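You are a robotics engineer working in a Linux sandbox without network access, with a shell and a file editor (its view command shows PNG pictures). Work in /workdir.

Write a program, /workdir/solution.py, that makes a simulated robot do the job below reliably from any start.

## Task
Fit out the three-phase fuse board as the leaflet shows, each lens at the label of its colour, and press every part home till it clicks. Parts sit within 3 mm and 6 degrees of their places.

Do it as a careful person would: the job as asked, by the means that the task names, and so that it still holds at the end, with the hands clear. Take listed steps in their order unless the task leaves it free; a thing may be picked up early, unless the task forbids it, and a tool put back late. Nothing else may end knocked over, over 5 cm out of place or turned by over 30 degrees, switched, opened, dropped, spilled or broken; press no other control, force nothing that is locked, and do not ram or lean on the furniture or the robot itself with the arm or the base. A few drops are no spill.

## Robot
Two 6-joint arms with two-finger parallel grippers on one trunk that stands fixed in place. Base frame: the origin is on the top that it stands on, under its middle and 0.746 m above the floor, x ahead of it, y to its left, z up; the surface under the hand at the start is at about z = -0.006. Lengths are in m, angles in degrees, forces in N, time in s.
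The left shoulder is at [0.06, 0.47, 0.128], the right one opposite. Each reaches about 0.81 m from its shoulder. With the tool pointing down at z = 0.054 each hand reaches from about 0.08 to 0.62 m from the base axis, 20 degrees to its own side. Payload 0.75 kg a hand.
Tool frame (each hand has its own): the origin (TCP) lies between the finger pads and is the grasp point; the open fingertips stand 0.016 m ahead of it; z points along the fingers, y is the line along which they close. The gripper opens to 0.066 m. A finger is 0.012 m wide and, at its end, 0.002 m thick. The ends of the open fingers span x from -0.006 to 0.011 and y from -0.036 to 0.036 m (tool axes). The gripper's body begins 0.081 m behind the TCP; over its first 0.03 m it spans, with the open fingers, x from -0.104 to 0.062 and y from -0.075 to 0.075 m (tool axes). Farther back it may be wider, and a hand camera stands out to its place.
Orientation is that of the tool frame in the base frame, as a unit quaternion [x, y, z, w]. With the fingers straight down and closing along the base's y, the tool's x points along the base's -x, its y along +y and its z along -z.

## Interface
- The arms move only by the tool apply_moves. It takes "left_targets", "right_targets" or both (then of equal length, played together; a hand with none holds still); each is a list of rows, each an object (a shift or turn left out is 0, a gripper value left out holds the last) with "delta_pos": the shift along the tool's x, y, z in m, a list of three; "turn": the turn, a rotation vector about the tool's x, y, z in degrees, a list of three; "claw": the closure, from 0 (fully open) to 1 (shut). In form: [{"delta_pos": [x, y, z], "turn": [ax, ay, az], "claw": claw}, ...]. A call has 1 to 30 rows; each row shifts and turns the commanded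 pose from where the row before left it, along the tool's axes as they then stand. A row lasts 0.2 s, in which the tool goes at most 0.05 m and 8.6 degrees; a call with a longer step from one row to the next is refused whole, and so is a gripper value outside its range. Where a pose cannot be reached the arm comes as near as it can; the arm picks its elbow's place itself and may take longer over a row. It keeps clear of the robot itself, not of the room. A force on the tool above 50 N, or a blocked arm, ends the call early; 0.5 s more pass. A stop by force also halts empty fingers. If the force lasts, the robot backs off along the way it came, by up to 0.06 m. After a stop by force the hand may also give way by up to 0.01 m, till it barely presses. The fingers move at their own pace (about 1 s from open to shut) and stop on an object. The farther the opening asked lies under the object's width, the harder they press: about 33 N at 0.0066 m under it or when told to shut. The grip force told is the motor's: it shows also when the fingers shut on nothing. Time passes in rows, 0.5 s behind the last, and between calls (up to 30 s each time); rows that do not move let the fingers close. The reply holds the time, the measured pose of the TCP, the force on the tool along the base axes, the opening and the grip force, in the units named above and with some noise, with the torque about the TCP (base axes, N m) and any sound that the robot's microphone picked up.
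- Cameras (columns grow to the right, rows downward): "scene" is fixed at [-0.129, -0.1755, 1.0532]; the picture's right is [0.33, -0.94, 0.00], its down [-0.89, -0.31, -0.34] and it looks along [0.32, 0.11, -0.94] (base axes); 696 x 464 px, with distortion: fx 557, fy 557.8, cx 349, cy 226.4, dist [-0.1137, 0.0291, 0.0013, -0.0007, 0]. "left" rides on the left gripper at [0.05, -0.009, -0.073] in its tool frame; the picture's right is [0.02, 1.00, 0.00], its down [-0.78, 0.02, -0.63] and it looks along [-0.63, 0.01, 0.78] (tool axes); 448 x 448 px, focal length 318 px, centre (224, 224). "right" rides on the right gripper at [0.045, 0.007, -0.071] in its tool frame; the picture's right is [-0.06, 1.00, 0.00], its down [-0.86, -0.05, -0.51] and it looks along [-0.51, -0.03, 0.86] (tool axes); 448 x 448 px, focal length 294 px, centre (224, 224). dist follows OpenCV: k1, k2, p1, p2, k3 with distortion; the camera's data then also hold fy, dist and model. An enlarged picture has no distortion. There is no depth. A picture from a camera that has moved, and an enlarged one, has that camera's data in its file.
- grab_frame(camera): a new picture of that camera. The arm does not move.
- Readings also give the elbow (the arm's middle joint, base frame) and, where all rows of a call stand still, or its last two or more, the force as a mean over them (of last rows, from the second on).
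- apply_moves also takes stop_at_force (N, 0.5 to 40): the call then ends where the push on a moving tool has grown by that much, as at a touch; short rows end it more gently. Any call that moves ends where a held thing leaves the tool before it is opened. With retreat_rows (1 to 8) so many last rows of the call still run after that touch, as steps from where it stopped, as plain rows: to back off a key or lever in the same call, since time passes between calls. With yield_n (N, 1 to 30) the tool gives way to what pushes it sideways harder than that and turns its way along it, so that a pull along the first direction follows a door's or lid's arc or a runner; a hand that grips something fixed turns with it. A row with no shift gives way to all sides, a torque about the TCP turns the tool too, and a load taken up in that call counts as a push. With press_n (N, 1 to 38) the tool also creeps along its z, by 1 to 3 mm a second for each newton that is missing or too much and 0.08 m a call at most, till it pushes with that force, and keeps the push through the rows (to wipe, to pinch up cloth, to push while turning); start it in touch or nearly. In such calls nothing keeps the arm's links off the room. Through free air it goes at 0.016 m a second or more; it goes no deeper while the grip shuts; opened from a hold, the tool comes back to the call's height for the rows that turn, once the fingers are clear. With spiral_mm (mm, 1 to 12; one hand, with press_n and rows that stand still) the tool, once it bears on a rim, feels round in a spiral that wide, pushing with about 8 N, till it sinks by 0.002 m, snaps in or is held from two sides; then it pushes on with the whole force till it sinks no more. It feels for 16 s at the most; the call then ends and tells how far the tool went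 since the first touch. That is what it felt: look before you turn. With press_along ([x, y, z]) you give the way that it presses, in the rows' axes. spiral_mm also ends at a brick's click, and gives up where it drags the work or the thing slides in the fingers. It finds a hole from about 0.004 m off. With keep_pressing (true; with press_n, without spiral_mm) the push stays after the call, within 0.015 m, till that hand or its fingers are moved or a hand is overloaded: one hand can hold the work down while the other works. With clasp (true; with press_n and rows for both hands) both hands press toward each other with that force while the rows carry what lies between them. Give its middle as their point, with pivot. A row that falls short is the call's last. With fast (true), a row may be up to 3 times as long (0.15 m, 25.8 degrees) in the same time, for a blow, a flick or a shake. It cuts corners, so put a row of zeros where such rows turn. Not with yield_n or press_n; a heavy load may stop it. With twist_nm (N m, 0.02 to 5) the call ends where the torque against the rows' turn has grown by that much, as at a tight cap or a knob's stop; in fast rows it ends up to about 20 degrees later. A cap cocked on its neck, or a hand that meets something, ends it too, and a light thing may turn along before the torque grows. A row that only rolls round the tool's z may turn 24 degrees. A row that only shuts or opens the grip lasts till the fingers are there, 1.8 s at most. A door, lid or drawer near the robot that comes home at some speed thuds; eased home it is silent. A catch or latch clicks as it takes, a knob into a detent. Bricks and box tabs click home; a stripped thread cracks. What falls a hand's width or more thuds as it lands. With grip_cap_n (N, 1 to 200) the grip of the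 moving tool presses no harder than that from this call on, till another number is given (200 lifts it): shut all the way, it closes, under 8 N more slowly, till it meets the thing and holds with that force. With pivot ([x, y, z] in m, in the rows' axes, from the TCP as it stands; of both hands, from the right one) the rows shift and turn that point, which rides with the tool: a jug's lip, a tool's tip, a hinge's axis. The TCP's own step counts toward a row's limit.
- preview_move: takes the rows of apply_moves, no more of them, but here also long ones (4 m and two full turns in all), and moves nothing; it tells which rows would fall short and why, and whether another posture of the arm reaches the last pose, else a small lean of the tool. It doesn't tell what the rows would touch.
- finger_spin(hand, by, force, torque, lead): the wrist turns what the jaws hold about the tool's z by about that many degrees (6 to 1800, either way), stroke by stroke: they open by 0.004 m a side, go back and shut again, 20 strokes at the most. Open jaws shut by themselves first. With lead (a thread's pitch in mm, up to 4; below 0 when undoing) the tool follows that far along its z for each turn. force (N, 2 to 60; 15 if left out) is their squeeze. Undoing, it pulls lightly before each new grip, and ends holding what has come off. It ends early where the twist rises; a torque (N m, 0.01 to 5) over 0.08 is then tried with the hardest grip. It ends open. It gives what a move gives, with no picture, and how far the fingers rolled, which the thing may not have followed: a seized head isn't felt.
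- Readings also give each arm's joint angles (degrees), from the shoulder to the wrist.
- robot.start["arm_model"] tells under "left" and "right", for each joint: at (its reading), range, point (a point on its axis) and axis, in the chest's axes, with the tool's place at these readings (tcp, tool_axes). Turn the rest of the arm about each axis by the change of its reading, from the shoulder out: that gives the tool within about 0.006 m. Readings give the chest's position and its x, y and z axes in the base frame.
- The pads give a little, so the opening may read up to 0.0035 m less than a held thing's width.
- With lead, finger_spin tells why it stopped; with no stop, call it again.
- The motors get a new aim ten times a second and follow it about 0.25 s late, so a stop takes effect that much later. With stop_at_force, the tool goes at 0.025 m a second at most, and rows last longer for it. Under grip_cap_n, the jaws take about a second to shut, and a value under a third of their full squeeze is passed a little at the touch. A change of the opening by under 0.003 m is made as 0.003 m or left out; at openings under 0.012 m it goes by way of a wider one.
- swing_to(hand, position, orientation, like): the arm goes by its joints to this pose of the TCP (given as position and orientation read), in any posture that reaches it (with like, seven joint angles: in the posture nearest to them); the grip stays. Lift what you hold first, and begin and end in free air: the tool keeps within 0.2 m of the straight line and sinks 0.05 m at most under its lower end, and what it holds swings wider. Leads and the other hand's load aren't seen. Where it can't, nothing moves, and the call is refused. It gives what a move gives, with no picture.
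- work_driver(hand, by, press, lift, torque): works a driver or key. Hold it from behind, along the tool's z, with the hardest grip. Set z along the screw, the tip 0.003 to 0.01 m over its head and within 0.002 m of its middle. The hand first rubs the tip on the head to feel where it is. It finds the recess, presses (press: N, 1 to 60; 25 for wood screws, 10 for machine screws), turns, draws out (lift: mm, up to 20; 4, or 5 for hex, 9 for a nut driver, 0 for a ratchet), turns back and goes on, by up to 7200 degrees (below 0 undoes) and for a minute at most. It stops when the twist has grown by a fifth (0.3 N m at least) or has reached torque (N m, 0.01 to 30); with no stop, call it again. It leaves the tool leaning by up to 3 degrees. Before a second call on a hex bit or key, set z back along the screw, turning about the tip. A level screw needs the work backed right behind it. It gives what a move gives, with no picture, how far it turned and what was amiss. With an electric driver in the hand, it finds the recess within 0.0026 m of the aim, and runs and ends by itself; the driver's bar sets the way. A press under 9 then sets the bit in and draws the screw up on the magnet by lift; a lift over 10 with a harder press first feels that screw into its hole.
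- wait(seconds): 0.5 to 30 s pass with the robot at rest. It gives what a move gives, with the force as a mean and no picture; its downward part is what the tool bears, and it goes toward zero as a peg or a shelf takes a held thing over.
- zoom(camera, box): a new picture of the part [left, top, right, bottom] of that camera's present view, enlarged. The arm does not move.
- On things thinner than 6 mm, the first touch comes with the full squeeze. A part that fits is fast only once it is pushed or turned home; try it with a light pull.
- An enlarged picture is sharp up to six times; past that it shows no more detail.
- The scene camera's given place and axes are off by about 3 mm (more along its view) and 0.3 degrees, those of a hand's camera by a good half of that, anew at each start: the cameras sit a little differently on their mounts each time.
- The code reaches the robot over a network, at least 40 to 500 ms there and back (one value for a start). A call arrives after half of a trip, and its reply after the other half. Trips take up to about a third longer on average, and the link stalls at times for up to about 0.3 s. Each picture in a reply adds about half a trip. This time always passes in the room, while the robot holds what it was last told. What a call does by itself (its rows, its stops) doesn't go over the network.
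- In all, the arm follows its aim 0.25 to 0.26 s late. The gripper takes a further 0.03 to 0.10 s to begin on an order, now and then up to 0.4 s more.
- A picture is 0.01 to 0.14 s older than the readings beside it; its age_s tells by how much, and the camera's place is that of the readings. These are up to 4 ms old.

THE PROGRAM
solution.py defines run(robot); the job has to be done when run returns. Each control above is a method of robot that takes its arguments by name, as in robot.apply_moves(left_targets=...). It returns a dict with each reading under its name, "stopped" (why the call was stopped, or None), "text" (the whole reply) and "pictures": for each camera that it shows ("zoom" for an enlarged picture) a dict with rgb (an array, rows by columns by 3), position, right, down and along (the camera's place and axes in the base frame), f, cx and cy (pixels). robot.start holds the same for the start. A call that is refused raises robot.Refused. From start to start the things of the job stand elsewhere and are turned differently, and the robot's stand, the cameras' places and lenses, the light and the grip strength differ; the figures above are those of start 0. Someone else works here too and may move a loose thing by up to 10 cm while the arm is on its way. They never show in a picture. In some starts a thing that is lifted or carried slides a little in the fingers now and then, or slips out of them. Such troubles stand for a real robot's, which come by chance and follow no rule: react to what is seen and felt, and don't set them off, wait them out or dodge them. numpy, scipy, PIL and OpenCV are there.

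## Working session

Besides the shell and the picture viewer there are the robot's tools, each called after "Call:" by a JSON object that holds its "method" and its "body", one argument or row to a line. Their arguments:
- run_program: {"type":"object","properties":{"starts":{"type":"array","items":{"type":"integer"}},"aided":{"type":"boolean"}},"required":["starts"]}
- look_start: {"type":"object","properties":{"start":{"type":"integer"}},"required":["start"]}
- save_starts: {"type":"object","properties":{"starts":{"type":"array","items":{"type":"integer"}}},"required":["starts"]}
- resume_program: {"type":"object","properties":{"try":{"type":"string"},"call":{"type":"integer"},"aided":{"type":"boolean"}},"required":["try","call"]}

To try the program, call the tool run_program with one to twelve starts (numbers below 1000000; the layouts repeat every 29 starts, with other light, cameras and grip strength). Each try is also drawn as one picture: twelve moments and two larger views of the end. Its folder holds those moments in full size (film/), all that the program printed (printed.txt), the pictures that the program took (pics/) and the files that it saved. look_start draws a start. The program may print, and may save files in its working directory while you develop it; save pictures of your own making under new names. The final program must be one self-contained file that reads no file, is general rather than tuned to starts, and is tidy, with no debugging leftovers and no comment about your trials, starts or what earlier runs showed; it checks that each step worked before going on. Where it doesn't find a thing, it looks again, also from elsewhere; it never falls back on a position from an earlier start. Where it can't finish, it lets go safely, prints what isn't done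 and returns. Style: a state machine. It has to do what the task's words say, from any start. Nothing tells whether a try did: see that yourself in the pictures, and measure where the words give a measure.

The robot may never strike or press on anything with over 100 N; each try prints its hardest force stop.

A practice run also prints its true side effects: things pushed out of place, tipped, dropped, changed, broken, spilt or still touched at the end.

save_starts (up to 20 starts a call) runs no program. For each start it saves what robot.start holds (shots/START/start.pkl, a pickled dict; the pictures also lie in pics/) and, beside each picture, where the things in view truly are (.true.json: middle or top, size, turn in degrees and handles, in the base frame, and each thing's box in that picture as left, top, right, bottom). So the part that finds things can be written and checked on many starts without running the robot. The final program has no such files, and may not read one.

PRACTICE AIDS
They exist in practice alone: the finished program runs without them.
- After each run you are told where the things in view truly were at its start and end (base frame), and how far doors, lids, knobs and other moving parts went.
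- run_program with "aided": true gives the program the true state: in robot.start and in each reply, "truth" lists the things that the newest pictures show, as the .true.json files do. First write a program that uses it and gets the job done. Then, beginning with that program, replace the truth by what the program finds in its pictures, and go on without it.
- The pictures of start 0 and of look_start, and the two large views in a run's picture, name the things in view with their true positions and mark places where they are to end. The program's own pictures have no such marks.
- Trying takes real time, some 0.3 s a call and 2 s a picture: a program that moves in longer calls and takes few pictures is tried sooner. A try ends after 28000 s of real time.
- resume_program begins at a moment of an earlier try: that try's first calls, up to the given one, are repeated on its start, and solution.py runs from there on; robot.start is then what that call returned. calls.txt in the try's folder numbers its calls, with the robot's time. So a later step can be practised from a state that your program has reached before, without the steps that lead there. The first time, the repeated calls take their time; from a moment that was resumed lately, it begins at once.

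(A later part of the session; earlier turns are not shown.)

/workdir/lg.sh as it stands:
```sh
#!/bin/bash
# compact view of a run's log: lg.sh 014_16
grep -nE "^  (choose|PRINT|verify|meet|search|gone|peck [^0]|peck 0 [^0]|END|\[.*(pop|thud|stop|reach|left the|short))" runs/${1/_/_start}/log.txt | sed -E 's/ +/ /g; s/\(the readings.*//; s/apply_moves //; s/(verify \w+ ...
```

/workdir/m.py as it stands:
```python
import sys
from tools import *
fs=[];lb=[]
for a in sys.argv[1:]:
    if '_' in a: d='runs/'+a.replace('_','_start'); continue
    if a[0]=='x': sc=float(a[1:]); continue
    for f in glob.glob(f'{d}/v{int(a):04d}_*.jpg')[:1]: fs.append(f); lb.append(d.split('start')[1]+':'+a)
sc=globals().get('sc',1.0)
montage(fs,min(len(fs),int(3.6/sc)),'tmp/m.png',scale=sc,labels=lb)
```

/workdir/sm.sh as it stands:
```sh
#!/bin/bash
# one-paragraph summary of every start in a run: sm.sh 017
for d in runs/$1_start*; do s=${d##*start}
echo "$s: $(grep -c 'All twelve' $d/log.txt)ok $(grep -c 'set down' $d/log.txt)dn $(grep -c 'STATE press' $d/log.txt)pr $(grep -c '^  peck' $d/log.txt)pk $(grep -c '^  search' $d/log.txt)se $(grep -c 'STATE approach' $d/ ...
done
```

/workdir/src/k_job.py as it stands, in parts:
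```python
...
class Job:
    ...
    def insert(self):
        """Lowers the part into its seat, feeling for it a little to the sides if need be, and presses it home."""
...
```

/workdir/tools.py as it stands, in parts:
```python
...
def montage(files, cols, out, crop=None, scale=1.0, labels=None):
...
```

Call:
{"method": "run_program", "body": {
  "starts": [75,77,78,79,80,81,82,83,84,85,86,87],
  "aided": true
}}

```text
start 75: the program ran to its end; ended at 923 s after 531 calls; force stops 1, the hardest at 56 N; side effects: none; picture: runs/021_start75/film.png
truly, at the start (base frame, m): porcelain fuse base middle [0.281, 0.419, 0.016], turned -169.0 degrees; porcelain fuse base middle [0.193, 0.386, 0.022], turned 135.0 degrees; porcelain fuse base middle [0.412, 0.273, 0.023], turned 37.0 degrees; panel lamp body middle [0.472, -0.162, 0.028], turned -66.0 degrees; panel lamp body middle [0.334, -0.291, 0.028], turned 116.0 degrees; panel lamp body middle [0.466, -0.26, 0.028], turned 95.0 degrees; porcelain fuse carrier middle [0.133, 0.292, 0.013], turned 145.0 degrees; porcelain fuse carrier middle [0.337, 0.284, 0.025], turned 42.0 degrees; porcelain fuse carrier middle [0.272, 0.222, 0.027], turned 108.0 degrees; lamp lens middle [0.267, -0.235, 0.018], turned -153.0 degrees; lamp lens middle [0.26, -0.317, 0.018], turned 10.0 degrees; lamp lens middle [0.318, -0.157, 0.018], turned 134.0 degrees; three-phase fuse board middle [0.34, 0.044, 0.028], turned -84.0 degrees; fuse board kit board middle [0.34, 0.044, 0.013], turned -84.0 degrees; fuse board leaflet middle [0.589, 0.137, 0.13], turned -84.0 degrees; yellow link lead middle [0.318, -0.402, -0.004]
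truly, at the end (base frame, m): porcelain fuse base middle [0.304, 0.112, 0.057], turned 96.0 degrees; porcelain fuse base middle [0.32, -0.03, 0.057], turned -84.0 degrees; porcelain fuse base middle [0.312, 0.041, 0.057], turned -84.0 degrees; panel lamp body middle [0.391, 0.05, 0.048], turned 46.0 degrees; panel lamp body middle [0.383, 0.121, 0.048], turned 51.0 degrees; porcelain fuse carrier middle [0.32, -0.03, 0.081], turned -84.0 degrees; porcelain fuse carrier middle [0.305, 0.112, 0.08], turned 96.0 degrees; porcelain fuse carrier middle [0.312, 0.041, 0.08], turned 96.0 degrees; lamp lens middle [0.383, 0.121, 0.071], turned 79.0 degrees; lamp lens middle [0.391, 0.05, 0.071], turned 91.0 degrees; lamp lens middle [0.399, -0.022, 0.071], turned 64.0 degrees; yellow link plug middle [0.231, -0.464, -0.001], turned 127.0 degrees; yellow link plug middle [0.339, -0.466, -0.001], turned 160.0 degrees; yellow link plug middle [0.223, 0.553, -0.001], turned 113.0 degrees; yellow link lead middle [0.318, -0.402, -0.004]; yellow link plug middle [0.156, 0.586, -0.001], turned 99.0 degrees

start 77: the program ran to its end; ended at 779 s after 517 calls; force stops 0; side effects: none; picture: runs/021_start77/film.png
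truly, at the start (base frame, m): porcelain fuse base middle [0.51, 0.245, 0.012], turned -170.0 degrees; porcelain fuse base middle [0.309, 0.362, 0.018], turned -173.0 degrees; porcelain fuse base middle [0.423, 0.159, 0.026], turned 98.0 degrees; panel lamp body middle [0.352, -0.219, 0.032], turned -8.0 degrees; panel lamp body middle [0.406, -0.32, 0.03], turned 25.0 degrees; panel lamp body middle [0.394, -0.372, 0.03], turned -59.0 degrees; porcelain fuse carrier middle [0.389, 0.384, 0.016], turned 125.0 degrees; porcelain fuse carrier middle [0.152, -0.045, 0.011], turned -158.0 degrees; porcelain fuse carrier middle [0.308, 0.154, 0.023], turned -45.0 degrees; lamp lens middle [0.248, -0.314, 0.02], turned 36.0 degrees; lamp lens middle [0.192, -0.27, 0.02], turned 149.0 degrees; lamp lens middle [0.26, -0.269, 0.02], turned -134.0 degrees; three-phase fuse board middle [0.311, -0.028, 0.03], turned -94.0 degrees; fuse board kit board middle [0.311, -0.028, 0.015], turned -94.0 degrees; fuse board leaflet middle [0.566, -0.039, 0.13], turned -97.0 degrees; yellow link plug middle [0.222, 0.463, 0.002], turned 103.0 degrees
truly, at the end (base frame, m): porcelain fuse base middle [0.28, -0.096, 0.058], turned -93.0 degrees; porcelain fuse base middle [0.284, -0.026, 0.058], turned 87.0 degrees; porcelain fuse base middle [0.288, 0.044, 0.058], turned -93.0 degrees; panel lamp body middle [0.361, -0.031, 0.05], turned -11.0 degrees; panel lamp body middle [0.366, 0.039, 0.05], turned 114.0 degrees; panel lamp body middle [0.357, -0.101, 0.05], turned -62.0 degrees; porcelain fuse carrier middle [0.284, -0.026, 0.081], turned 87.0 degrees; porcelain fuse carrier middle [0.28, -0.096, 0.081], turned -93.0 degrees; porcelain fuse carrier middle [0.288, 0.044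, 0.081], turned 87.0 degrees; lamp lens middle [0.366, 0.039, 0.072], turned -130.0 degrees; lamp lens middle [0.361, -0.031, 0.072], turned 147.0 degrees; lamp lens middle [0.357, -0.101, 0.072], turned -136.0 degrees; yellow link plug middle [0.222, 0.463, 0.002], turned 103.0 degrees; yellow link lead middle [0.289, 0.513, -0.001]; yellow link lead middle [0.259, -0.532, -0.001]; yellow link plug middle [0.192, -0.515, 0.002], turned 117.0 degrees

start 78: the program ran to its end; ended at 683 s after 502 calls; force stops 1, the hardest at 55 N; side effects: none; picture: runs/021_start78/film.png
truly, at the start (base frame, m): porcelain fuse base middle [0.34, 0.274, 0.017], turned 43.0 degrees; porcelain fuse base middle [0.527, 0.205, 0.013], turned -180.0 degrees; porcelain fuse base middle [0.448, 0.055, 0.022], turned 106.0 degrees; panel lamp body middle [0.305, -0.327, 0.029], turned -98.0 degrees; panel lamp body middle [0.427, -0.501, 0.017], turned -117.0 degrees; panel lamp body middle [0.183, -0.275, 0.017], turned 87.0 degrees; porcelain fuse carrier middle [0.245, 0.297, 0.01], turned 118.0 degrees; porcelain fuse carrier middle [0.174, 0.139, 0.015], turned -147.0 degrees; porcelain fuse carrier middle [0.292, 0.081, 0.028], turned 21.0 degrees; lamp lens middle [0.231, -0.388, 0.019], turned 159.0 degrees; lamp lens middle [0.214, -0.487, 0.008], turned -26.0 degrees; lamp lens middle [0.315, -0.255, 0.019], turned 173.0 degrees; three-phase fuse board middle [0.341, -0.108, 0.028], turned -93.0 degrees; fuse board kit board middle [0.341, -0.108, 0.014], turned -93.0 degrees; fuse board leaflet middle [0.598, -0.132, 0.125], turned -90.0 degrees; yellow link plug middle [0.293, 0.396, 0.001], turned 143.0 degrees
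truly, at the end (base frame, m): porcelain fuse base middle [0.318, -0.038, 0.057], turned -93.0 degrees; porcelain fuse base middle [0.315, -0.107, 0.057], turned -93.0 degrees; porcelain fuse base middle [0.311, -0.176, 0.057], turned 87.0 degrees; panel lamp body middle [0.395, -0.041, 0.048], turned -26.0 degrees; panel lamp body middle [0.388, -0.179, 0.048], turned 24.0 degrees; panel lamp body middle [0.391, -0.11, 0.048], turned 84.0 degrees; porcelain fuse carrier middle [0.312, -0.176, 0.079], turned -93.0 degrees; porcelain fuse carrier middle [0.315, -0.107, 0.079], turned 87.0 degrees; porcelain fuse carrier middle [0.317, -0.038, 0.079], turned -93.0 degrees; lamp lens middle [0.395, -0.041, 0.07], turned 157.0 degrees; lamp lens middle [0.391, -0.11, 0.07], turned 60.0 degrees; lamp lens middle [0.388, -0.179, 0.07], turned -114.0 degrees; yellow link plug middle [0.279, 0.44, 0.001], turned 123.0 degrees; yellow link plug middle [0.293, 0.396, 0.001], turned 143.0 degrees; yellow link lead middle [0.353, 0.452, -0.002]; yellow link plug middle [0.197, -0.588, 0.001], turned 51.0 degrees

start 79: the program ran to its end; ended at 900 s after 484 calls; force stops 0; side effects: none; picture: runs/021_start79/film.png
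truly, at the start (base frame, m): porcelain fuse base middle [0.418, 0.382, 0.022], turned -74.0 degrees; porcelain fuse base middle [0.262, 0.33, 0.022], turned 158.0 degrees; porcelain fuse base middle [0.42, 0.27, 0.024], turned 165.0 degrees; panel lamp body middle [0.314, -0.135, 0.028], turned -171.0 degrees; panel lamp body middle [0.378, -0.314, 0.029], turned -132.0 degrees; panel lamp body middle [0.167, -0.057, 0.012], turned 86.0 degrees; porcelain fuse carrier middle [0.317, 0.427, 0.01], turned 70.0 degrees; porcelain fuse carrier middle [0.476, 0.408, 0.014], turned 170.0 degrees; porcelain fuse carrier middle [0.319, 0.226, 0.027], turned -28.0 degrees; lamp lens middle [0.259, -0.113, 0.018], turned -76.0 degrees; lamp lens middle [0.202, -0.357, 0.007], turned 135.0 degrees; lamp lens middle [0.185, -0.26, 0.018], turned 132.0 degrees; three-phase fuse board middle [0.341, 0.038, 0.027], turned -98.0 degrees; fuse board kit board middle [0.341, 0.038, 0.013], turned -98.0 degrees; fuse board leaflet middle [0.599, 0.038, 0.13], turned -96.0 degrees; yellow link plug middle [0.267, 0.561, 0.0], turned 88.0 degrees
truly, at the end (base frame, m): porcelain fuse base middle [0.305, -0.026, 0.056], turned -98.0 degrees; porcelain fuse base middle [0.314, 0.042, 0.056], turned 82.0 degrees; porcelain fuse base middle [0.324, 0.109, 0.056], turned 82.0 degrees; panel lamp body middle [0.38, -0.036, 0.047], turned -178.0 degrees; panel lamp body middle [0.39, 0.031, 0.047], turned -96.0 degrees; panel lamp body middle [0.399, 0.099, 0.047], turned 15.0 degrees; porcelain fuse carrier middle [0.305, -0.026, 0.077], turned 82.0 degrees; porcelain fuse carrier middle [0.315, 0.041, 0.077], turned 82.0 degrees; porcelain fuse carrier middle [0.324, 0.109, 0.077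], turned -98.0 degrees; lamp lens middle [0.399, 0.099, 0.069], turned -38.0 degrees; lamp lens middle [0.39, 0.031, 0.069], turned 62.0 degrees; lamp lens middle [0.38, -0.036, 0.069], turned 125.0 degrees; yellow link lead middle [0.254, -0.459, -0.002]; yellow link plug middle [0.204, -0.525, 0.0], turned 107.0 degrees; yellow link plug middle [0.172, -0.415, 0.0], turned 58.0 degrees; yellow link plug middle [0.267, 0.561, 0.0], turned 88.0 degrees

start 80: the program ran to its end; ended at 683 s after 519 calls; force stops 0; side effects: none; picture: runs/021_start80/film.png
truly, at the start (base frame, m): porcelain fuse base middle [0.489, 0.263, 0.012], turned -168.0 degrees; porcelain fuse base middle [0.346, 0.315, 0.023], turned -12.0 degrees; porcelain fuse base middle [0.337, 0.142, 0.023], turned -1.0 degrees; panel lamp body middle [0.411, -0.239, 0.03], turned -119.0 degrees; panel lamp body middle [0.279, -0.42, 0.019], turned 141.0 degrees; panel lamp body middle [0.437, -0.332, 0.03], turned 129.0 degrees; porcelain fuse carrier middle [0.167, 0.248, 0.012], turned 91.0 degrees; porcelain fuse carrier middle [0.182, 0.308, 0.018], turned 106.0 degrees; porcelain fuse carrier middle [0.273, 0.167, 0.029], turned -23.0 degrees; lamp lens middle [0.165, -0.295, 0.014], turned 155.0 degrees; lamp lens middle [0.304, -0.245, 0.021], turned -161.0 degrees; lamp lens middle [0.203, -0.375, 0.021], turned -149.0 degrees; three-phase fuse board middle [0.324, -0.026, 0.03], turned -92.0 degrees; fuse board kit board middle [0.324, -0.026, 0.015], turned -92.0 degrees; fuse board leaflet middle [0.579, -0.027, 0.137], turned -94.0 degrees; yellow link plug middle [0.224, 0.426, 0.001], turned 81.0 degrees
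truly, at the end (base frame, m): porcelain fuse base middle [0.293, -0.095, 0.059], turned -92.0 degrees; porcelain fuse base middle [0.296, -0.024, 0.059], turned -92.0 degrees; porcelain fuse base middle [0.299, 0.046, 0.059], turned 87.0 degrees; panel lamp body middle [0.378, 0.043, 0.05], turned 26.0 degrees; panel lamp body middle [0.372, -0.098, 0.05], turned 138.0 degrees; panel lamp body middle [0.375, -0.028, 0.05], turned 127.0 degrees; porcelain fuse carrier middle [0.296, -0.024, 0.082], turned 88.0 degrees; porcelain fuse carrier middle [0.294, -0.095, 0.082], turned 88.0 degrees; porcelain fuse carrier middle [0.3, 0.046, 0.082], turned 87.0 degrees; lamp lens middle [0.378, 0.043, 0.073], turned -49.0 degrees; lamp lens middle [0.375, -0.028, 0.073], turned -162.0 degrees; lamp lens middle [0.372, -0.098, 0.073], turned -159.0 degrees; yellow link plug middle [0.227, 0.523, 0.001], turned 36.0 degrees; yellow link plug middle [0.224, 0.426, 0.001], turned 81.0 degrees; yellow link lead middle [0.295, 0.455, -0.001]; yellow link lead middle [0.266, -0.547, -0.001]

start 81: the program ran to its end; ended at 786 s after 503 calls; force stops 0; side effects: none; picture: runs/021_start81/film.png
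truly, at the start (base frame, m): porcelain fuse base middle [0.477, 0.279, 0.02], turned 123.0 degrees; porcelain fuse base middle [0.378, 0.367, 0.02], turned 38.0 degrees; porcelain fuse base middle [0.378, 0.206, 0.028], turned -66.0 degrees; panel lamp body middle [0.42, -0.184, 0.034], turned -73.0 degrees; panel lamp body middle [0.477, -0.324, 0.032], turned -8.0 degrees; panel lamp body middle [0.209, -0.133, 0.021], turned -167.0 degrees; porcelain fuse carrier middle [0.189, 0.23, 0.023], turned 156.0 degrees; porcelain fuse carrier middle [0.168, 0.358, 0.018], turned 166.0 degrees; porcelain fuse carrier middle [0.276, 0.161, 0.031], turned -5.0 degrees; lamp lens middle [0.343, -0.262, 0.023], turned -19.0 degrees; lamp lens middle [0.27, -0.31, 0.023], turned 74.0 degrees; lamp lens middle [0.358, -0.171, 0.023], turned 79.0 degrees; three-phase fuse board middle [0.351, -0.02, 0.032], turned -85.0 degrees; fuse board kit board middle [0.351, -0.02, 0.017], turned -85.0 degrees; fuse board leaflet middle [0.611, -0.033, 0.124], turned -88.0 degrees; yellow link plug middle [0.303, -0.506, 0.004], turned 66.0 degrees
truly, at the end (base frame, m): porcelain fuse base middle [0.324, -0.023, 0.06], turned 96.0 degrees; porcelain fuse base middle [0.331, -0.092, 0.06], turned 95.0 degrees; porcelain fuse base middle [0.318, 0.047, 0.06], turned -84.0 degrees; panel lamp body middle [0.401, -0.015, 0.052], turned -83.0 degrees; panel lamp body middle [0.395, 0.054, 0.052], turned -27.0 degrees; panel lamp body middle [0.408, -0.085, 0.052], turned -162.0 degrees; porcelain fuse carrier middle [0.324, -0.023, 0.083], turned -84.0 degrees; porcelain fuse carrier middle [0.331, -0.092, 0.083], turned -85.0 degrees; porcelain fuse carrier middle [0.318, 0.047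, 0.083], turned -84.0 degrees; lamp lens middle [0.395, 0.054, 0.074], turned 152.0 degrees; lamp lens middle [0.401, -0.015, 0.074], turned 28.0 degrees; lamp lens middle [0.408, -0.085, 0.074], turned -64.0 degrees; yellow link plug middle [0.212, 0.498, 0.004], turned 130.0 degrees; yellow link plug middle [0.303, -0.506, 0.004], turned 66.0 degrees; yellow link lead middle [0.261, 0.549, 0.001]; yellow link plug middle [0.168, 0.561, 0.004], turned 87.0 degrees

start 82: the program ran to its end; ended at 895 s after 519 calls; force stops 0; side effects: none; picture: runs/021_start82/film.png
truly, at the start (base frame, m): porcelain fuse base middle [0.507, 0.314, 0.015], turned -132.0 degrees; porcelain fuse base middle [0.328, 0.357, 0.015], turned -2.0 degrees; porcelain fuse base middle [0.383, 0.222, 0.023], turned 105.0 degrees; panel lamp body middle [0.336, -0.264, 0.027], turned -151.0 degrees; panel lamp body middle [0.407, -0.279, 0.028], turned 18.0 degrees; panel lamp body middle [0.179, -0.185, 0.016], turned -110.0 degrees; porcelain fuse carrier middle [0.21, 0.297, 0.009], turned -83.0 degrees; porcelain fuse carrier middle [0.184, -0.066, 0.013], turned -96.0 degrees; porcelain fuse carrier middle [0.305, 0.174, 0.026], turned 2.0 degrees; lamp lens middle [0.261, -0.237, 0.017], turned 180.0 degrees; lamp lens middle [0.275, -0.171, 0.017], turned -144.0 degrees; lamp lens middle [0.22, -0.325, 0.017], turned 110.0 degrees; three-phase fuse board middle [0.346, -0.018, 0.027], turned -95.0 degrees; fuse board kit board middle [0.346, -0.018, 0.012], turned -95.0 degrees; fuse board leaflet middle [0.591, -0.099, 0.125], turned -97.0 degrees
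truly, at the end (base frame, m): porcelain fuse base middle [0.324, 0.053, 0.055], turned 85.0 degrees; porcelain fuse base middle [0.312, -0.086, 0.055], turned -95.0 degrees; porcelain fuse base middle [0.318, -0.016, 0.055], turned -96.0 degrees; panel lamp body middle [0.389, -0.093, 0.047], turned 53.0 degrees; panel lamp body middle [0.401, 0.046, 0.047], turned -163.0 degrees; panel lamp body middle [0.395, -0.023, 0.047], turned -101.0 degrees; porcelain fuse carrier middle [0.311, -0.086, 0.078], turned 85.0 degrees; porcelain fuse carrier middle [0.318, -0.016, 0.078], turned -96.0 degrees; porcelain fuse carrier middle [0.325, 0.053, 0.078], turned 85.0 degrees; lamp lens middle [0.401, 0.046, 0.069], turned 85.0 degrees; lamp lens middle [0.395, -0.023, 0.069], turned 178.0 degrees; lamp lens middle [0.389, -0.093, 0.069], turned 104.0 degrees; yellow link plug middle [0.245, 0.507, -0.001], turned 100.0 degrees; yellow link plug middle [0.214, -0.516, -0.001], turned 58.0 degrees; yellow link lead middle [0.336, 0.526, -0.004]; yellow link plug middle [0.286, 0.587, -0.001], turned 61.0 degrees

start 83: the program ran to its end; ended at 505 s after 348 calls; force stops 1, the hardest at 50 N; side effects: none; picture: runs/021_start83/film.png
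truly, at the start (base frame, m): porcelain fuse base middle [0.247, 0.43, 0.018], turned 4.0 degrees; porcelain fuse base middle [0.445, 0.337, 0.018], turned -126.0 degrees; porcelain fuse base middle [0.378, 0.259, 0.027], turned -42.0 degrees; panel lamp body middle [0.445, -0.137, 0.031], turned -122.0 degrees; panel lamp body middle [0.23, -0.017, 0.03], turned 17.0 degrees; panel lamp body middle [0.361, -0.336, 0.019], turned 114.0 degrees; porcelain fuse carrier middle [0.325, 0.406, 0.023], turned 79.0 degrees; porcelain fuse carrier middle [0.189, 0.352, 0.023], turned -34.0 degrees; porcelain fuse carrier middle [0.268, 0.231, 0.03], turned 23.0 degrees; lamp lens middle [0.24, -0.209, 0.021], turned 110.0 degrees; lamp lens middle [0.318, -0.156, 0.021], turned -45.0 degrees; yellow link lead middle [0.318, -0.494, 0.0]; three-phase fuse board middle [0.344, 0.048, 0.03], turned -85.0 degrees; fuse board kit board middle [0.344, 0.048, 0.015], turned -85.0 degrees
truly, at the end (base frame, m): porcelain fuse base middle [0.323, -0.025, 0.059], turned -85.0 degrees; porcelain fuse base middle [0.31, 0.115, 0.059], turned 95.0 degrees; porcelain fuse base middle [0.317, 0.045, 0.059], turned -85.0 degrees; panel lamp body middle [0.386, 0.05, 0.064], turned -82.0 degrees; panel lamp body middle [0.388, 0.122, 0.05], turned 23.0 degrees; panel lamp body middle [0.401, -0.017, 0.05], turned 105.0 degrees; porcelain fuse carrier middle [0.325, 0.406, 0.023], turned 79.0 degrees; porcelain fuse carrier middle [0.189, 0.352, 0.023], turned -34.0 degrees; porcelain fuse carrier middle [0.268, 0.231, 0.03], turned 23.0 degrees; lamp lens middle [0.24, -0.209, 0.021], turned 110.0 degrees; lamp lens middle [0.284, -0.359, 0.009], turned 52.0 degrees; lamp lens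 middle [0.318, -0.156, 0.021], turned -45.0 degrees; yellow link plug middle [0.26, -0.466, 0.002], turned 85.0 degrees; yellow link plug middle [0.236, -0.481, 0.002], turned 68.0 degrees; yellow link lead middle [0.318, -0.494, 0.0]; yellow link plug middle [0.189, 0.606, 0.002], turned 146.0 degrees

start 84: the program ran to its end; ended at 652 s after 496 calls; force stops 0; side effects: none; picture: runs/021_start84/film.png
truly, at the start (base frame, m): porcelain fuse base middle [0.233, 0.487, 0.007], turned 89.0 degrees; porcelain fuse base middle [0.342, 0.405, 0.019], turned -137.0 degrees; porcelain fuse base middle [0.38, 0.305, 0.016], turned 105.0 degrees; panel lamp body middle [0.43, -0.086, 0.023], turned 122.0 degrees; panel lamp body middle [0.191, -0.021, 0.023], turned 116.0 degrees; panel lamp body middle [0.172, -0.143, 0.011], turned 97.0 degrees; porcelain fuse carrier middle [0.244, 0.397, 0.022], turned -88.0 degrees; porcelain fuse carrier middle [0.13, 0.303, 0.008], turned -143.0 degrees; porcelain fuse carrier middle [0.278, 0.302, 0.016], turned 81.0 degrees; lamp lens middle [0.28, -0.15, 0.013], turned 10.0 degrees; lamp lens middle [0.262, -0.098, 0.013], turned -106.0 degrees; lamp lens middle [0.233, -0.194, 0.013], turned -120.0 degrees; three-phase fuse board middle [0.31, 0.087, 0.022], turned -88.0 degrees; fuse board kit board middle [0.31, 0.087, 0.008], turned -88.0 degrees; fuse board leaflet middle [0.568, 0.09, 0.131], turned -88.0 degrees; yellow link lead middle [0.232, 0.603, -0.008]
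truly, at the end (base frame, m): porcelain fuse base middle [0.285, 0.017, 0.05], turned 91.0 degrees; porcelain fuse base middle [0.283, 0.086, 0.05], turned 91.0 degrees; porcelain fuse base middle [0.281, 0.154, 0.05], turned -88.0 degrees; panel lamp body middle [0.361, 0.019, 0.042], turned -128.0 degrees; panel lamp body middle [0.357, 0.156, 0.042], turned 118.0 degrees; panel lamp body middle [0.359, 0.088, 0.042], turned 37.0 degrees; porcelain fuse carrier middle [0.285, 0.017, 0.072], turned -89.0 degrees; porcelain fuse carrier middle [0.283, 0.086, 0.072], turned -89.0 degrees; porcelain fuse carrier middle [0.281, 0.154, 0.073], turned 92.0 degrees; lamp lens middle [0.357, 0.156, 0.063], turned -80.0 degrees; lamp lens middle [0.359, 0.088, 0.063], turned -29.0 degrees; lamp lens middle [0.361, 0.019, 0.063], turned 90.0 degrees; yellow link plug middle [0.212, -0.457, -0.005], turned 89.0 degrees; yellow link lead middle [0.274, -0.43, -0.008]; yellow link plug middle [0.185, -0.425, -0.005], turned 82.0 degrees; yellow link plug middle [0.164, 0.568, -0.005], turned 73.0 degrees

start 85: the program ran to its end; ended at 751 s after 502 calls; force stops 0; side effects: none; picture: runs/021_start85/film.png
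truly, at the start (base frame, m): porcelain fuse base middle [0.34, 0.333, 0.016], turned -176.0 degrees; porcelain fuse base middle [0.437, 0.367, 0.013], turned -24.0 degrees; porcelain fuse base middle [0.359, 0.173, 0.021], turned -32.0 degrees; panel lamp body middle [0.384, -0.187, 0.027], turned -139.0 degrees; panel lamp body middle [0.442, -0.399, 0.013], turned -151.0 degrees; panel lamp body middle [0.417, -0.33, 0.025], turned 28.0 degrees; porcelain fuse carrier middle [0.22, 0.277, 0.018], turned -53.0 degrees; porcelain fuse carrier middle [0.184, -0.033, 0.007], turned 160.0 degrees; porcelain fuse carrier middle [0.276, 0.177, 0.024], turned 8.0 degrees; lamp lens middle [0.256, -0.293, 0.015], turned -128.0 degrees; lamp lens middle [0.254, -0.376, 0.004], turned -133.0 degrees; lamp lens middle [0.329, -0.197, 0.015], turned 141.0 degrees; three-phase fuse board middle [0.333, -0.003, 0.024], turned -90.0 degrees; fuse board kit board middle [0.333, -0.003, 0.01], turned -90.0 degrees; fuse board leaflet middle [0.587, -0.017, 0.135], turned -90.0 degrees; yellow link plug middle [0.218, 0.505, -0.003], turned 90.0 degrees
truly, at the end (base frame, m): porcelain fuse base middle [0.307, -0.071, 0.052], turned 91.0 degrees; porcelain fuse base middle [0.306, -0.004, 0.052], turned -90.0 degrees; porcelain fuse base middle [0.306, 0.063, 0.052], turned -90.0 degrees; panel lamp body middle [0.381, -0.003, 0.043], turned -138.0 degrees; panel lamp body middle [0.381, -0.071, 0.043], turned -76.0 degrees; panel lamp body middle [0.38, 0.064, 0.043], turned 58.0 degrees; porcelain fuse carrier middle [0.306, 0.063, 0.073], turned 90.0 degrees; porcelain fuse carrier middle [0.307, -0.071, 0.073], turned 91.0 degrees; porcelain fuse carrier middle [0.307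, -0.004, 0.073], turned 90.0 degrees; lamp lens middle [0.38, 0.064, 0.065], turned -8.0 degrees; lamp lens middle [0.381, -0.003, 0.065], turned -42.0 degrees; lamp lens middle [0.381, -0.071, 0.065], turned 144.0 degrees; yellow link plug middle [0.218, 0.505, -0.003], turned 90.0 degrees; yellow link plug middle [0.23, 0.52, -0.003], turned 105.0 degrees; yellow link plug middle [0.242, -0.518, -0.003], turned 96.0 degrees; yellow link lead middle [0.301, 0.519, -0.005]

start 86: the program ran to its end; ended at 694 s after 460 calls; force stops 0; side effects: none; picture: runs/021_start86/film.png
truly, at the start (base frame, m): porcelain fuse base middle [0.43, 0.297, 0.017], turned -42.0 degrees; porcelain fuse base middle [0.389, 0.191, 0.025], turned 85.0 degrees; porcelain fuse base middle [0.4, 0.122, 0.025], turned 82.0 degrees; panel lamp body middle [0.351, -0.221, 0.031], turned 109.0 degrees; panel lamp body middle [0.196, -0.053, 0.029], turned -56.0 degrees; panel lamp body middle [0.312, -0.305, 0.03], turned 104.0 degrees; porcelain fuse carrier middle [0.279, 0.35, 0.011], turned 31.0 degrees; porcelain fuse carrier middle [0.187, 0.301, 0.011], turned 139.0 degrees; porcelain fuse carrier middle [0.278, 0.137, 0.028], turned -95.0 degrees; lamp lens middle [0.263, -0.211, 0.02], turned 40.0 degrees; lamp lens middle [0.245, -0.284, 0.02], turned 13.0 degrees; three-phase fuse board middle [0.317, -0.047, 0.029], turned -95.0 degrees; fuse board kit board middle [0.317, -0.047, 0.015], turned -95.0 degrees; fuse board leaflet middle [0.573, -0.04, 0.13], turned -99.0 degrees; yellow link plug middle [0.293, 0.43, 0.002], turned 145.0 degrees; yellow link plug middle [0.207, 0.48, 0.002], turned 115.0 degrees
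truly, at the end (base frame, m): porcelain fuse base middle [0.291, -0.045, 0.056], turned -95.0 degrees; porcelain fuse base middle [0.285, -0.111, 0.056], turned -95.0 degrees; porcelain fuse base middle [0.297, 0.022, 0.056], turned -95.0 degrees; panel lamp body middle [0.365, -0.052, 0.048], turned 70.0 degrees; panel lamp body middle [0.371, 0.015, 0.048], turned -62.0 degrees; panel lamp body middle [0.359, -0.118, 0.048], turned 68.0 degrees; porcelain fuse carrier middle [0.285, -0.111, 0.077], turned 85.0 degrees; porcelain fuse carrier middle [0.291, -0.045, 0.077], turned 85.0 degrees; porcelain fuse carrier middle [0.298, 0.022, 0.077], turned 85.0 degrees; lamp lens middle [0.371, 0.015, 0.069], turned -100.0 degrees; lamp lens middle [0.359, -0.118, 0.069], turned 8.0 degrees; yellow link plug middle [0.207, 0.48, 0.002], turned 115.0 degrees; yellow link plug middle [0.293, 0.43, 0.002], turned 145.0 degrees; yellow link lead middle [0.299, 0.509, -0.001]; yellow link plug middle [0.178, -0.521, 0.002], turned 26.0 degrees; yellow link lead middle [0.212, -0.596, 0.0]

start 87: the program ran to its end; ended at 660 s after 472 calls; force stops 0; side effects: none; picture: runs/021_start87/film.png
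truly, at the start (base frame, m): porcelain fuse base middle [0.263, 0.266, 0.015], turned 153.0 degrees; porcelain fuse base middle [0.383, 0.148, 0.023], turned -89.0 degrees; porcelain fuse base middle [0.384, 0.083, 0.023], turned -89.0 degrees; panel lamp body middle [0.441, -0.256, 0.027], turned 14.0 degrees; panel lamp body middle [0.448, -0.457, 0.027], turned 22.0 degrees; panel lamp body middle [0.196, -0.314, 0.016], turned -99.0 degrees; porcelain fuse carrier middle [0.173, -0.072, 0.013], turned 119.0 degrees; porcelain fuse carrier middle [0.271, 0.119, 0.02], turned -99.0 degrees; porcelain fuse carrier middle [0.275, 0.079, 0.026], turned -92.0 degrees; lamp lens middle [0.243, -0.378, 0.018], turned 43.0 degrees; lamp lens middle [0.254, -0.489, 0.006], turned -155.0 degrees; lamp lens middle [0.283, -0.316, 0.018], turned 94.0 degrees; three-phase fuse board middle [0.336, -0.104, 0.027], turned -89.0 degrees; fuse board kit board middle [0.336, -0.104, 0.012], turned -89.0 degrees; fuse board leaflet middle [0.584, -0.158, 0.123], turned -88.0 degrees; yellow link lead middle [0.298, -0.651, -0.002]
truly, at the end (base frame, m): porcelain fuse base middle [0.311, -0.173, 0.055], turned -89.0 degrees; porcelain fuse base middle [0.308, -0.035, 0.055], turned 92.0 degrees; porcelain fuse base middle [0.31, -0.104, 0.055], turned 91.0 degrees; panel lamp body middle [0.385, -0.034, 0.046], turned 16.0 degrees; panel lamp body middle [0.386, -0.103, 0.046], turned 24.0 degrees; panel lamp body middle [0.388, -0.171, 0.046], turned -97.0 degrees; porcelain fuse carrier middle [0.31, -0.104, 0.077], turned 91.0 degrees; porcelain fuse carrier middle [0.311, -0.173, 0.077], turned -89.0 degrees; porcelain fuse carrier middle [0.308, -0.035, 0.077],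 turned 92.0 degrees; lamp lens middle [0.385, -0.034, 0.068], turned 45.0 degrees; lamp lens middle [0.386, -0.103, 0.068], turned 110.0 degrees; lamp lens middle [0.388, -0.171, 0.068], turned 97.0 degrees; yellow link plug middle [0.193, 0.443, -0.001], turned 71.0 degrees; yellow link lead middle [0.251, 0.389, -0.003]; yellow link plug middle [0.179, 0.384, -0.001], turned 87.0 degrees; yellow link plug middle [0.236, -0.644, -0.001], turned 79.0 degrees
```

```bash
cd /workdir; ./sm.sh 021 | cut -c1-420; ./lg.sh 021_83 | tail -62
```

```text
75: 1ok 5dn 1pr 15pk 5se 19ap 0ho | 120:limit at 56|121:grasp: the left arm was stopped|
77: 1ok 5dn 0pr 12pk 5se 19ap 2ho | 290:left the tool|291:align: the left arm was stopped on its way|
78: 1ok 4dn 0pr 12pk 7se 22ap 0ho | 459:robot's body|460:grasp: the right arm was stopped|467:robot's body|468:grasp: the right arm was stopped|477:limit at 55|
79: 1ok 5dn 0pr 13pk 5se 18ap 1ho | 
80: 1ok 4dn 1pr 14pk 6se 18ap 0ho | 
81: 1ok 4dn 2pr 14pk 5se 16ap 0ho | 
82: 1ok 3dn 1pr 13pk 6se 18ap 0ho | 293:left the tool|294:grasp: the left arm was stopped|
83: 0ok 0dn 0pr 6pk 25se 6ap 0ho | 204:limit at 50|389:Not fitted (counted from the left): lamp body 2, fuse carrier 1, f|
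84: 1ok 5dn 1pr 13pk 5se 18ap 0ho | 295:pop|
85: 1ok 2dn 0pr 18pk 6se 15ap 0ho | 137:left the tool|138:align: the left arm was stopped on its way|
86: 0ok 26dn 1pr 11pk 4se 15ap 1ho | 460:hand_over: the lens cannot be made out in the fingers|464:route: the lens cannot be made out in the fingers|468:route: the lens cannot be made out in the fingers|472:route: the lens cannot be made out in the fingers|476:route: the lens cannot be made out in the fingers|480:set_down: a pose is out of the right arm's reach|484:set_down: a pose is out of the right arm's reach|488
87: 1ok 5dn 0pr 13pk 4se 17ap 0ho | 
29: search [0.34 -0.02 0.01] 0 7.9
33: search [0.22 0.34 0.01] 0 7.39
41: search [0.28 -0.32 0.01] 1 5.67
59: choose base 2 0.93 left [0.25 0.43 0.02] tilt 24.9 y(0,13)p10 lean 20.9
77: peck -0.3 0
86: verify base True 0.99
88: choose base 1 0 left [0.38 0.26 0.03] tilt 0.49 y(0,13)p0 lean 0.49
109: peck -0.3 0
118: verify base True 0.99
120: choose base 0 0.46 left [0.44 0.34 0.02] tilt 21.5 y(0,13)p0 lean 21.5
138: peck -0.3 0
146: verify base True 1
148: choose lamp 0 0 left [0.23 -0.02 0.03] tilt 0.24 y(0,5)p0 lean 0.24
167: peck -0.3 0
176: verify lamp True 0.8
178: choose lamp 1 2.06 right [0.44 -0.14 0.03] tilt 10.6 y(0,7)p20 lean 9.51
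197: peck -0.3 0
204: [ 188 ['stopped in row 1 (right hand): the force on the tool passed its limit at 50 N 
207: verify lamp False 0.21
209: search [0.38 0.04 0.01] 1 5.45
211: choose lamp 2 0.59 right [0.36 -0.33 0.02] tilt 0.38 y(0,6)p10 lean 9.62
230: peck -0.3 0
240: verify lamp True 0.81
243: search [0.34 -0.38 0.01] 1 6.05
250: search [0.26 -0.50 0.01] 1 2.39
258: search [0.28 -0.32 0.01] 1 4.72
263: search [0.16 -0.08 0.01] 1 7.79
272: search [0.24 -0.14 0.01] 1 5.74
277: search [0.28 0.10 0.01] 1 4.38
281: search [0.50 -0.02 0.01] 1 21.4
290: search [0.38 -0.02 0.01] 1 5.53
293: search [0.58 -0.38 0.01] 1 13.6
297: search [0.44 -0.26 0.01] 1 6.17
301: search [0.34 -0.08 0.01] 1 5.6
308: search [0.32 -0.08 0.01] 1 9.05
315: search [0.28 -0.02 0.01] 1 5.69
322: search [0.26 -0.50 0.01] 1 10.3
331: search [0.02 -0.08 0.01] 1 12.8
337: search [0.22 0.04 0.01] 1 4.72
345: search [0.34 -0.32 0.01] 1 8.44
350: search [0.42 0.52 0.01] 0 4.04
358: search [0.32 0.46 0.01] 0 6.57
366: search [0.32 0.34 0.01] 0 4.44
377: search [0.38 0.28 0.01] 0 4.84
389: PRINT Not fitted (counted from the left): lamp body 2, fuse carrier 1, fuse carrier 2, fuse carrier 3, lens 1, lens 2, lens 3
390: END 504.5 cpu 148.2 real 755.7 pics 179
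```

```bash
cd /workdir && sed -n '178,211p;277,292p' runs/021_start83/log.txt | cut -c1-260; ls runs/021_start83/v01[6-9]*.jpg | awk -F/ '{print $3}' | tr '\n' ' '; python3 m.py 021_83 $(ls runs/021_start83/v01[6-9]*.jpg | sed -E 's/.*v0([0-9]+)_.*/\1/' | tail -9 | head -9)
```

```text
  choose lamp 1 2.06 right [0.44 -0.14 0.03] tilt 10.6 y(0,7)p20 lean 9.51
164 t252 STATE approach
  refit 0.93 254.4 1 [-0.52 0.39 -0.46] [-2.7 -2.8 -0.1] 4.76
  recognise lamp 3.62 0.9 240.4 1 [0.44 -0.14 0.03]
167 t261 STATE grasp
  pre [2.3 -0.7 -19.4]
  at [0.7 -0.4 -1.5] [0.17 0.07 0.26] [0.8 1.7 7.4]
  closed 35.6 36.6
172 t269 STATE route
  hold 0.82 [-0.93 -0.23 0.76] [-3.2 -1.3 -0.9] -0.96
  route 2.29 8.46 44.3
173 t269 STATE align
  hover right [62 44 46 -13 70 -134] lean 21.6
  hold 0.82 [-1.2 -0.3 1.2] [-0.5 -1.3 0.1] -0.96
  board 0.94 3537.8 [-0.45 -0.56 -0.58] [-0.15 -0.01 -0.13]
  hold 0.79 [-1.3 -0.4 1.5] [-0.0 -1.3 0.1] -0.96
  board 0.94 3473.5 [-0.27 -0.78 -0.48] [0.19 -0.04 -0.11]
  miss 1.95 kin [-1.2 0.1 30.0] seen [-1.4 -1.0 29.6] [-0.23 0.48 0.35]
179 t277 STATE insert
  peck -0.3 0 [-0.0 0.1 24.8] 23.3
  push 0 [-7.0 -15.0 -1.1] [0.6 1.9 20.7] [0.34 -0.21 0.01]
  push 0 [5.6 10.9 8.9] [-0.6 -0.6 19.7] [0.09 0.33 -0.05]
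  push 11.0 [4.0 5.5 13.7] [1.4 -0.4 19.2] [-1.8 -1.5 -0.8]
  push 22.0 [-4.5 -11.6 23.5] [13.1 -1.1 11.0] [-1.6 -4.6 -1.2]
  push 22.0 [10.1 10.5 22.8] [13.3 -0.9 10.5] [-3.5 -3.1 -2.1]
  push 31.0 [1.9 -8.8 27.0] [15.5 -0.5 7.9] [-4.0 -4.4 -2.5]
  [ 188 apply_moves ['stopped in row 1 (right hand): the force on the tool passed its limit at 50 N (the readings are from after the stop); the commanded pose is now the measured one']
190 t290 STATE verify
  board 0.93 3615.3 [-0.45 -0.52 -0.97] [-0.09 -0.20 -0.10]
  verify lamp False 0.21
191 t290 STATE search
  search [0.38 0.04 0.01] 1 5.45
194 t293 STATE choose
  choose lamp 2 0.59 right [0.36 -0.33 0.02] tilt 0.38 y(0,6)p10 lean 9.62
  search [0.28 0.10 0.01] 1 4.38
  recognise carrier 6.21 0.27 -30.3 0.85 [0.40 0.15 0.06]
252 t369 STATE choose
252 t369 STATE search
  search [0.50 -0.02 0.01] 1 21.4
  recognise lamp 134.4 0.25 -26.9 1 [0.41 -0.14 0.02]
  recognise base 94.3 0.58 42.8 0.99 [0.42 -0.18 0.02]
  recognise base 85.0 0.37 -7.75 0.84 [0.41 -0.07 0.04]
  recognise lamp 133.7 0.34 -11.2 1 [0.38 0.04 0.06]
  recognise lamp 134.6 0.26 -26.2 1 [0.40 -0.11 0.02]
  recognise lamp 133.7 0.35 -10.5 1 [0.38 0.06 0.06]
260 t373 STATE choose
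260 t373 STATE search
  search [0.38 -0.02 0.01] 1 5.53
262 t384 STATE choose
262 t384 STATE search
v0164_board.jpg v0167_refit.jpg v0167_zoom.jpg v0173_hold.jpg v0175_board.jpg v0179_board.jpg v0191_board.jpg v0194_scan.jpg v0196_refit.jpg v0196_zoom.jpg 
```

View /workdir/tmp/m.png

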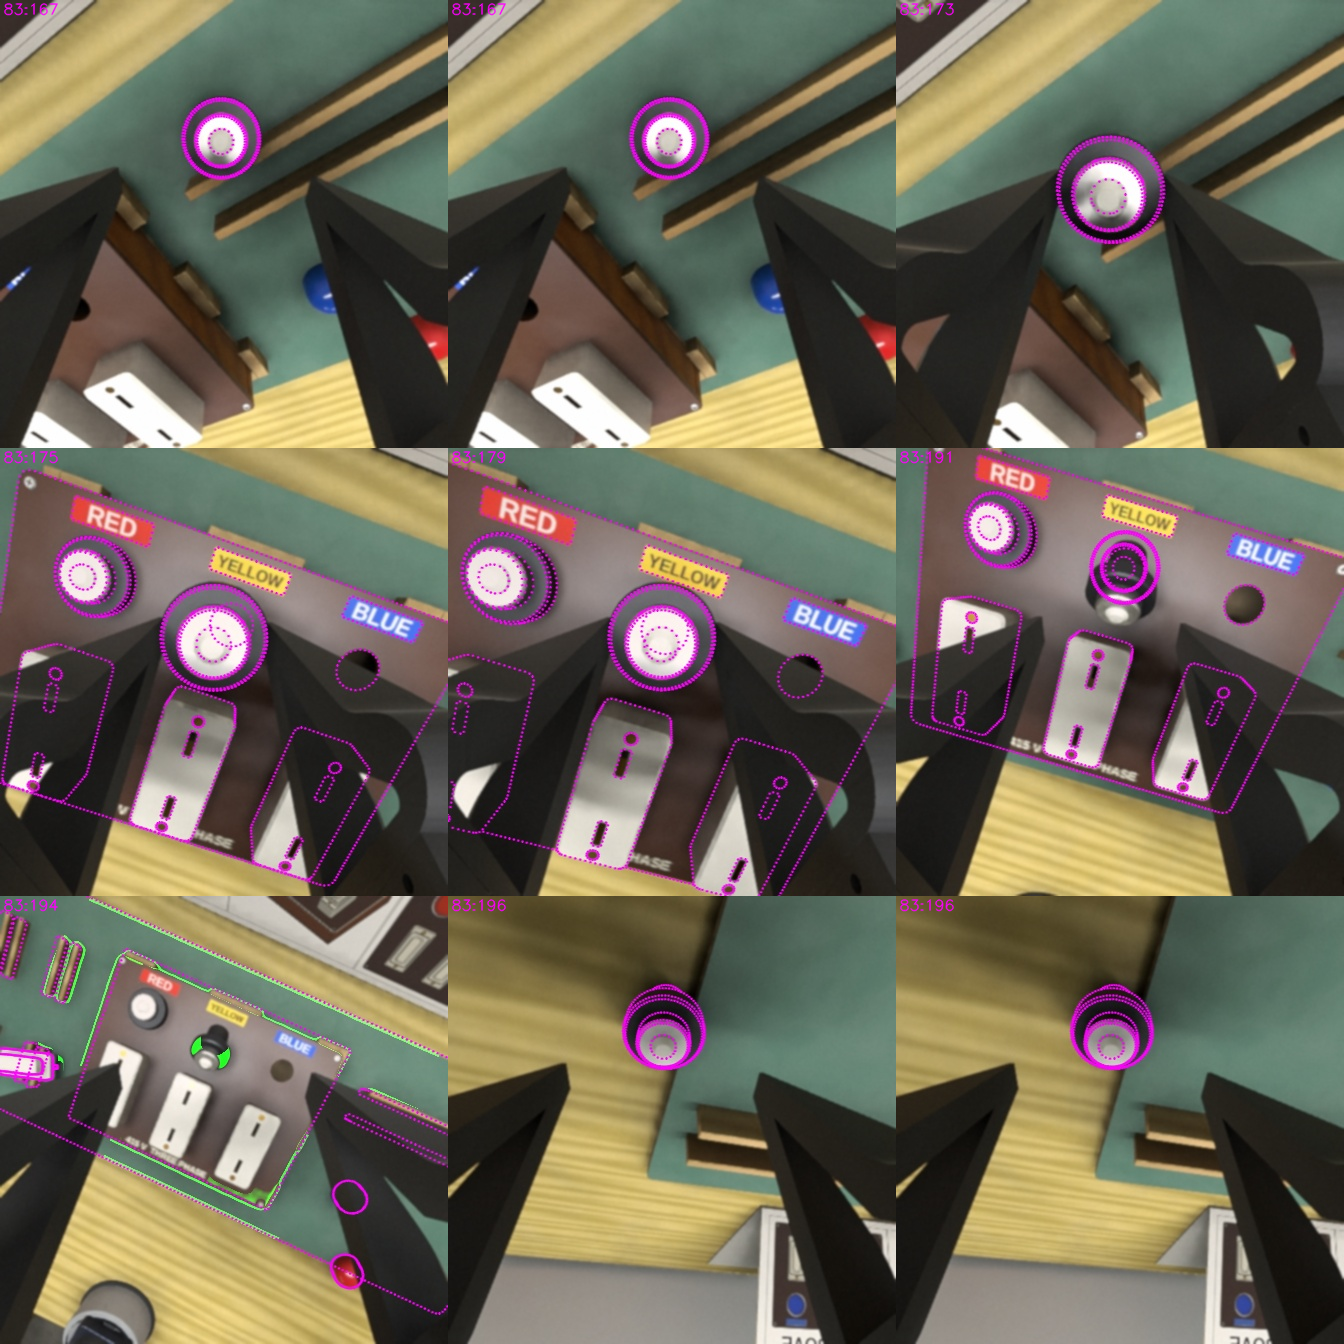

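```bash
cd /workdir && sed -n '444,484p' runs/021_start86/log.txt | cut -c1-200; tail -8 runs/021_start86/log.txt | cut -c1-200; python3 - <<'EOF'
import sys; sys.path.insert(0,'/workdir')
from tools import *
fs=sorted(glob.glob('runs/021_start86/pics/*.png'),key=lambda f:int(f.split('/')[-1].split('_')[0]))
montage(fs[-7:-3],4,'tmp/m.png',scale=0.8,labels=[f.split('/')[-1] for f in fs[-7:-3]])
EOF
```

```text
  board 0.91 2279.8 [0.2 -1.0 -0.3] [0.07 0.49 -0.18]
  verify lens True 1
414 t634 STATE choose
  choose lens 1 50.0 right [0.18 -0.45 0.02] tilt 154.6 y(0,6)p150 lean 27.8
414 t634 STATE approach
  refit 0.99 94.8 1 [-1.0 -1.6 -2.4] [1.4 -0.4 -0.1] 0
416 t638 STATE grasp
  pre [0.1 -0.1 -20.7]
  at [0.7 1.0 0.4] [-0.11 0.08 -0.33] [0.5 -2.1 4.0]
  closed 29.3 30.2
421 t646 STATE route
  hold 0.57 [-2.6 0.3 -0.8] [1.7 0.5 0.0] -2.76
  route inf inf 26.8
422 t646 STATE hand_over
  meet y(3,5)p150 x(0,7)p20 ([80 2 119 -107 34 121] 29.6) ([-45 12 105 -84 64 -150] 23.6)
  hold 0.49 [-2.7 0.1 -1.0] [0.47 0.49 -0.11] -2.76
  PRINT hand_over: the lens cannot be made out in the fingers
424 t652 STATE recover
425 t653 STATE route
  hold 0.48 [-2.7 0.1 -1.0] [0.64 0.48 -0.07] -2.76
  PRINT route: the lens cannot be made out in the fingers
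426 t653 STATE recover
427 t655 STATE route
  hold 0.49 [-2.7 0.1 -1.0] [0.57 0.48 -0.08] -2.76
  PRINT route: the lens cannot be made out in the fingers
428 t655 STATE recover
429 t656 STATE route
  hold 0.5 [-2.7 0.1 -1.0] [0.51 0.48 -0.06] -2.76
  PRINT route: the lens cannot be made out in the fingers
430 t656 STATE recover
431 t658 STATE route
  hold 0.48 [-2.6 0.1 -1.0] [0.67 0.47 -0.07] -2.76
  PRINT route: the lens cannot be made out in the fingers
432 t658 STATE recover
433 t659 STATE set_down
  set down [0.12 -0.30 -0.00] 0 150.4
  PRINT set_down: a pose is out of the right arm's reach
433 t659 STATE recover
434 t660 STATE set_down
  set down [0.12 -0.30 -0.00] 0 150.4
  PRINT set_down: a pose is out of the right arm's reach
454 t680 STATE recover
455 t681 STATE set_down
  set down [0.12 -0.30 -0.00] 0 150.4
  PRINT set_down: a pose is out of the right arm's reach
455 t681 STATE abandon
458 t688 STATE finish
  PRINT Not fitted (counted from the left): lens 2
  END 694.3 cpu 90.4 real 919.0 pics 118
```

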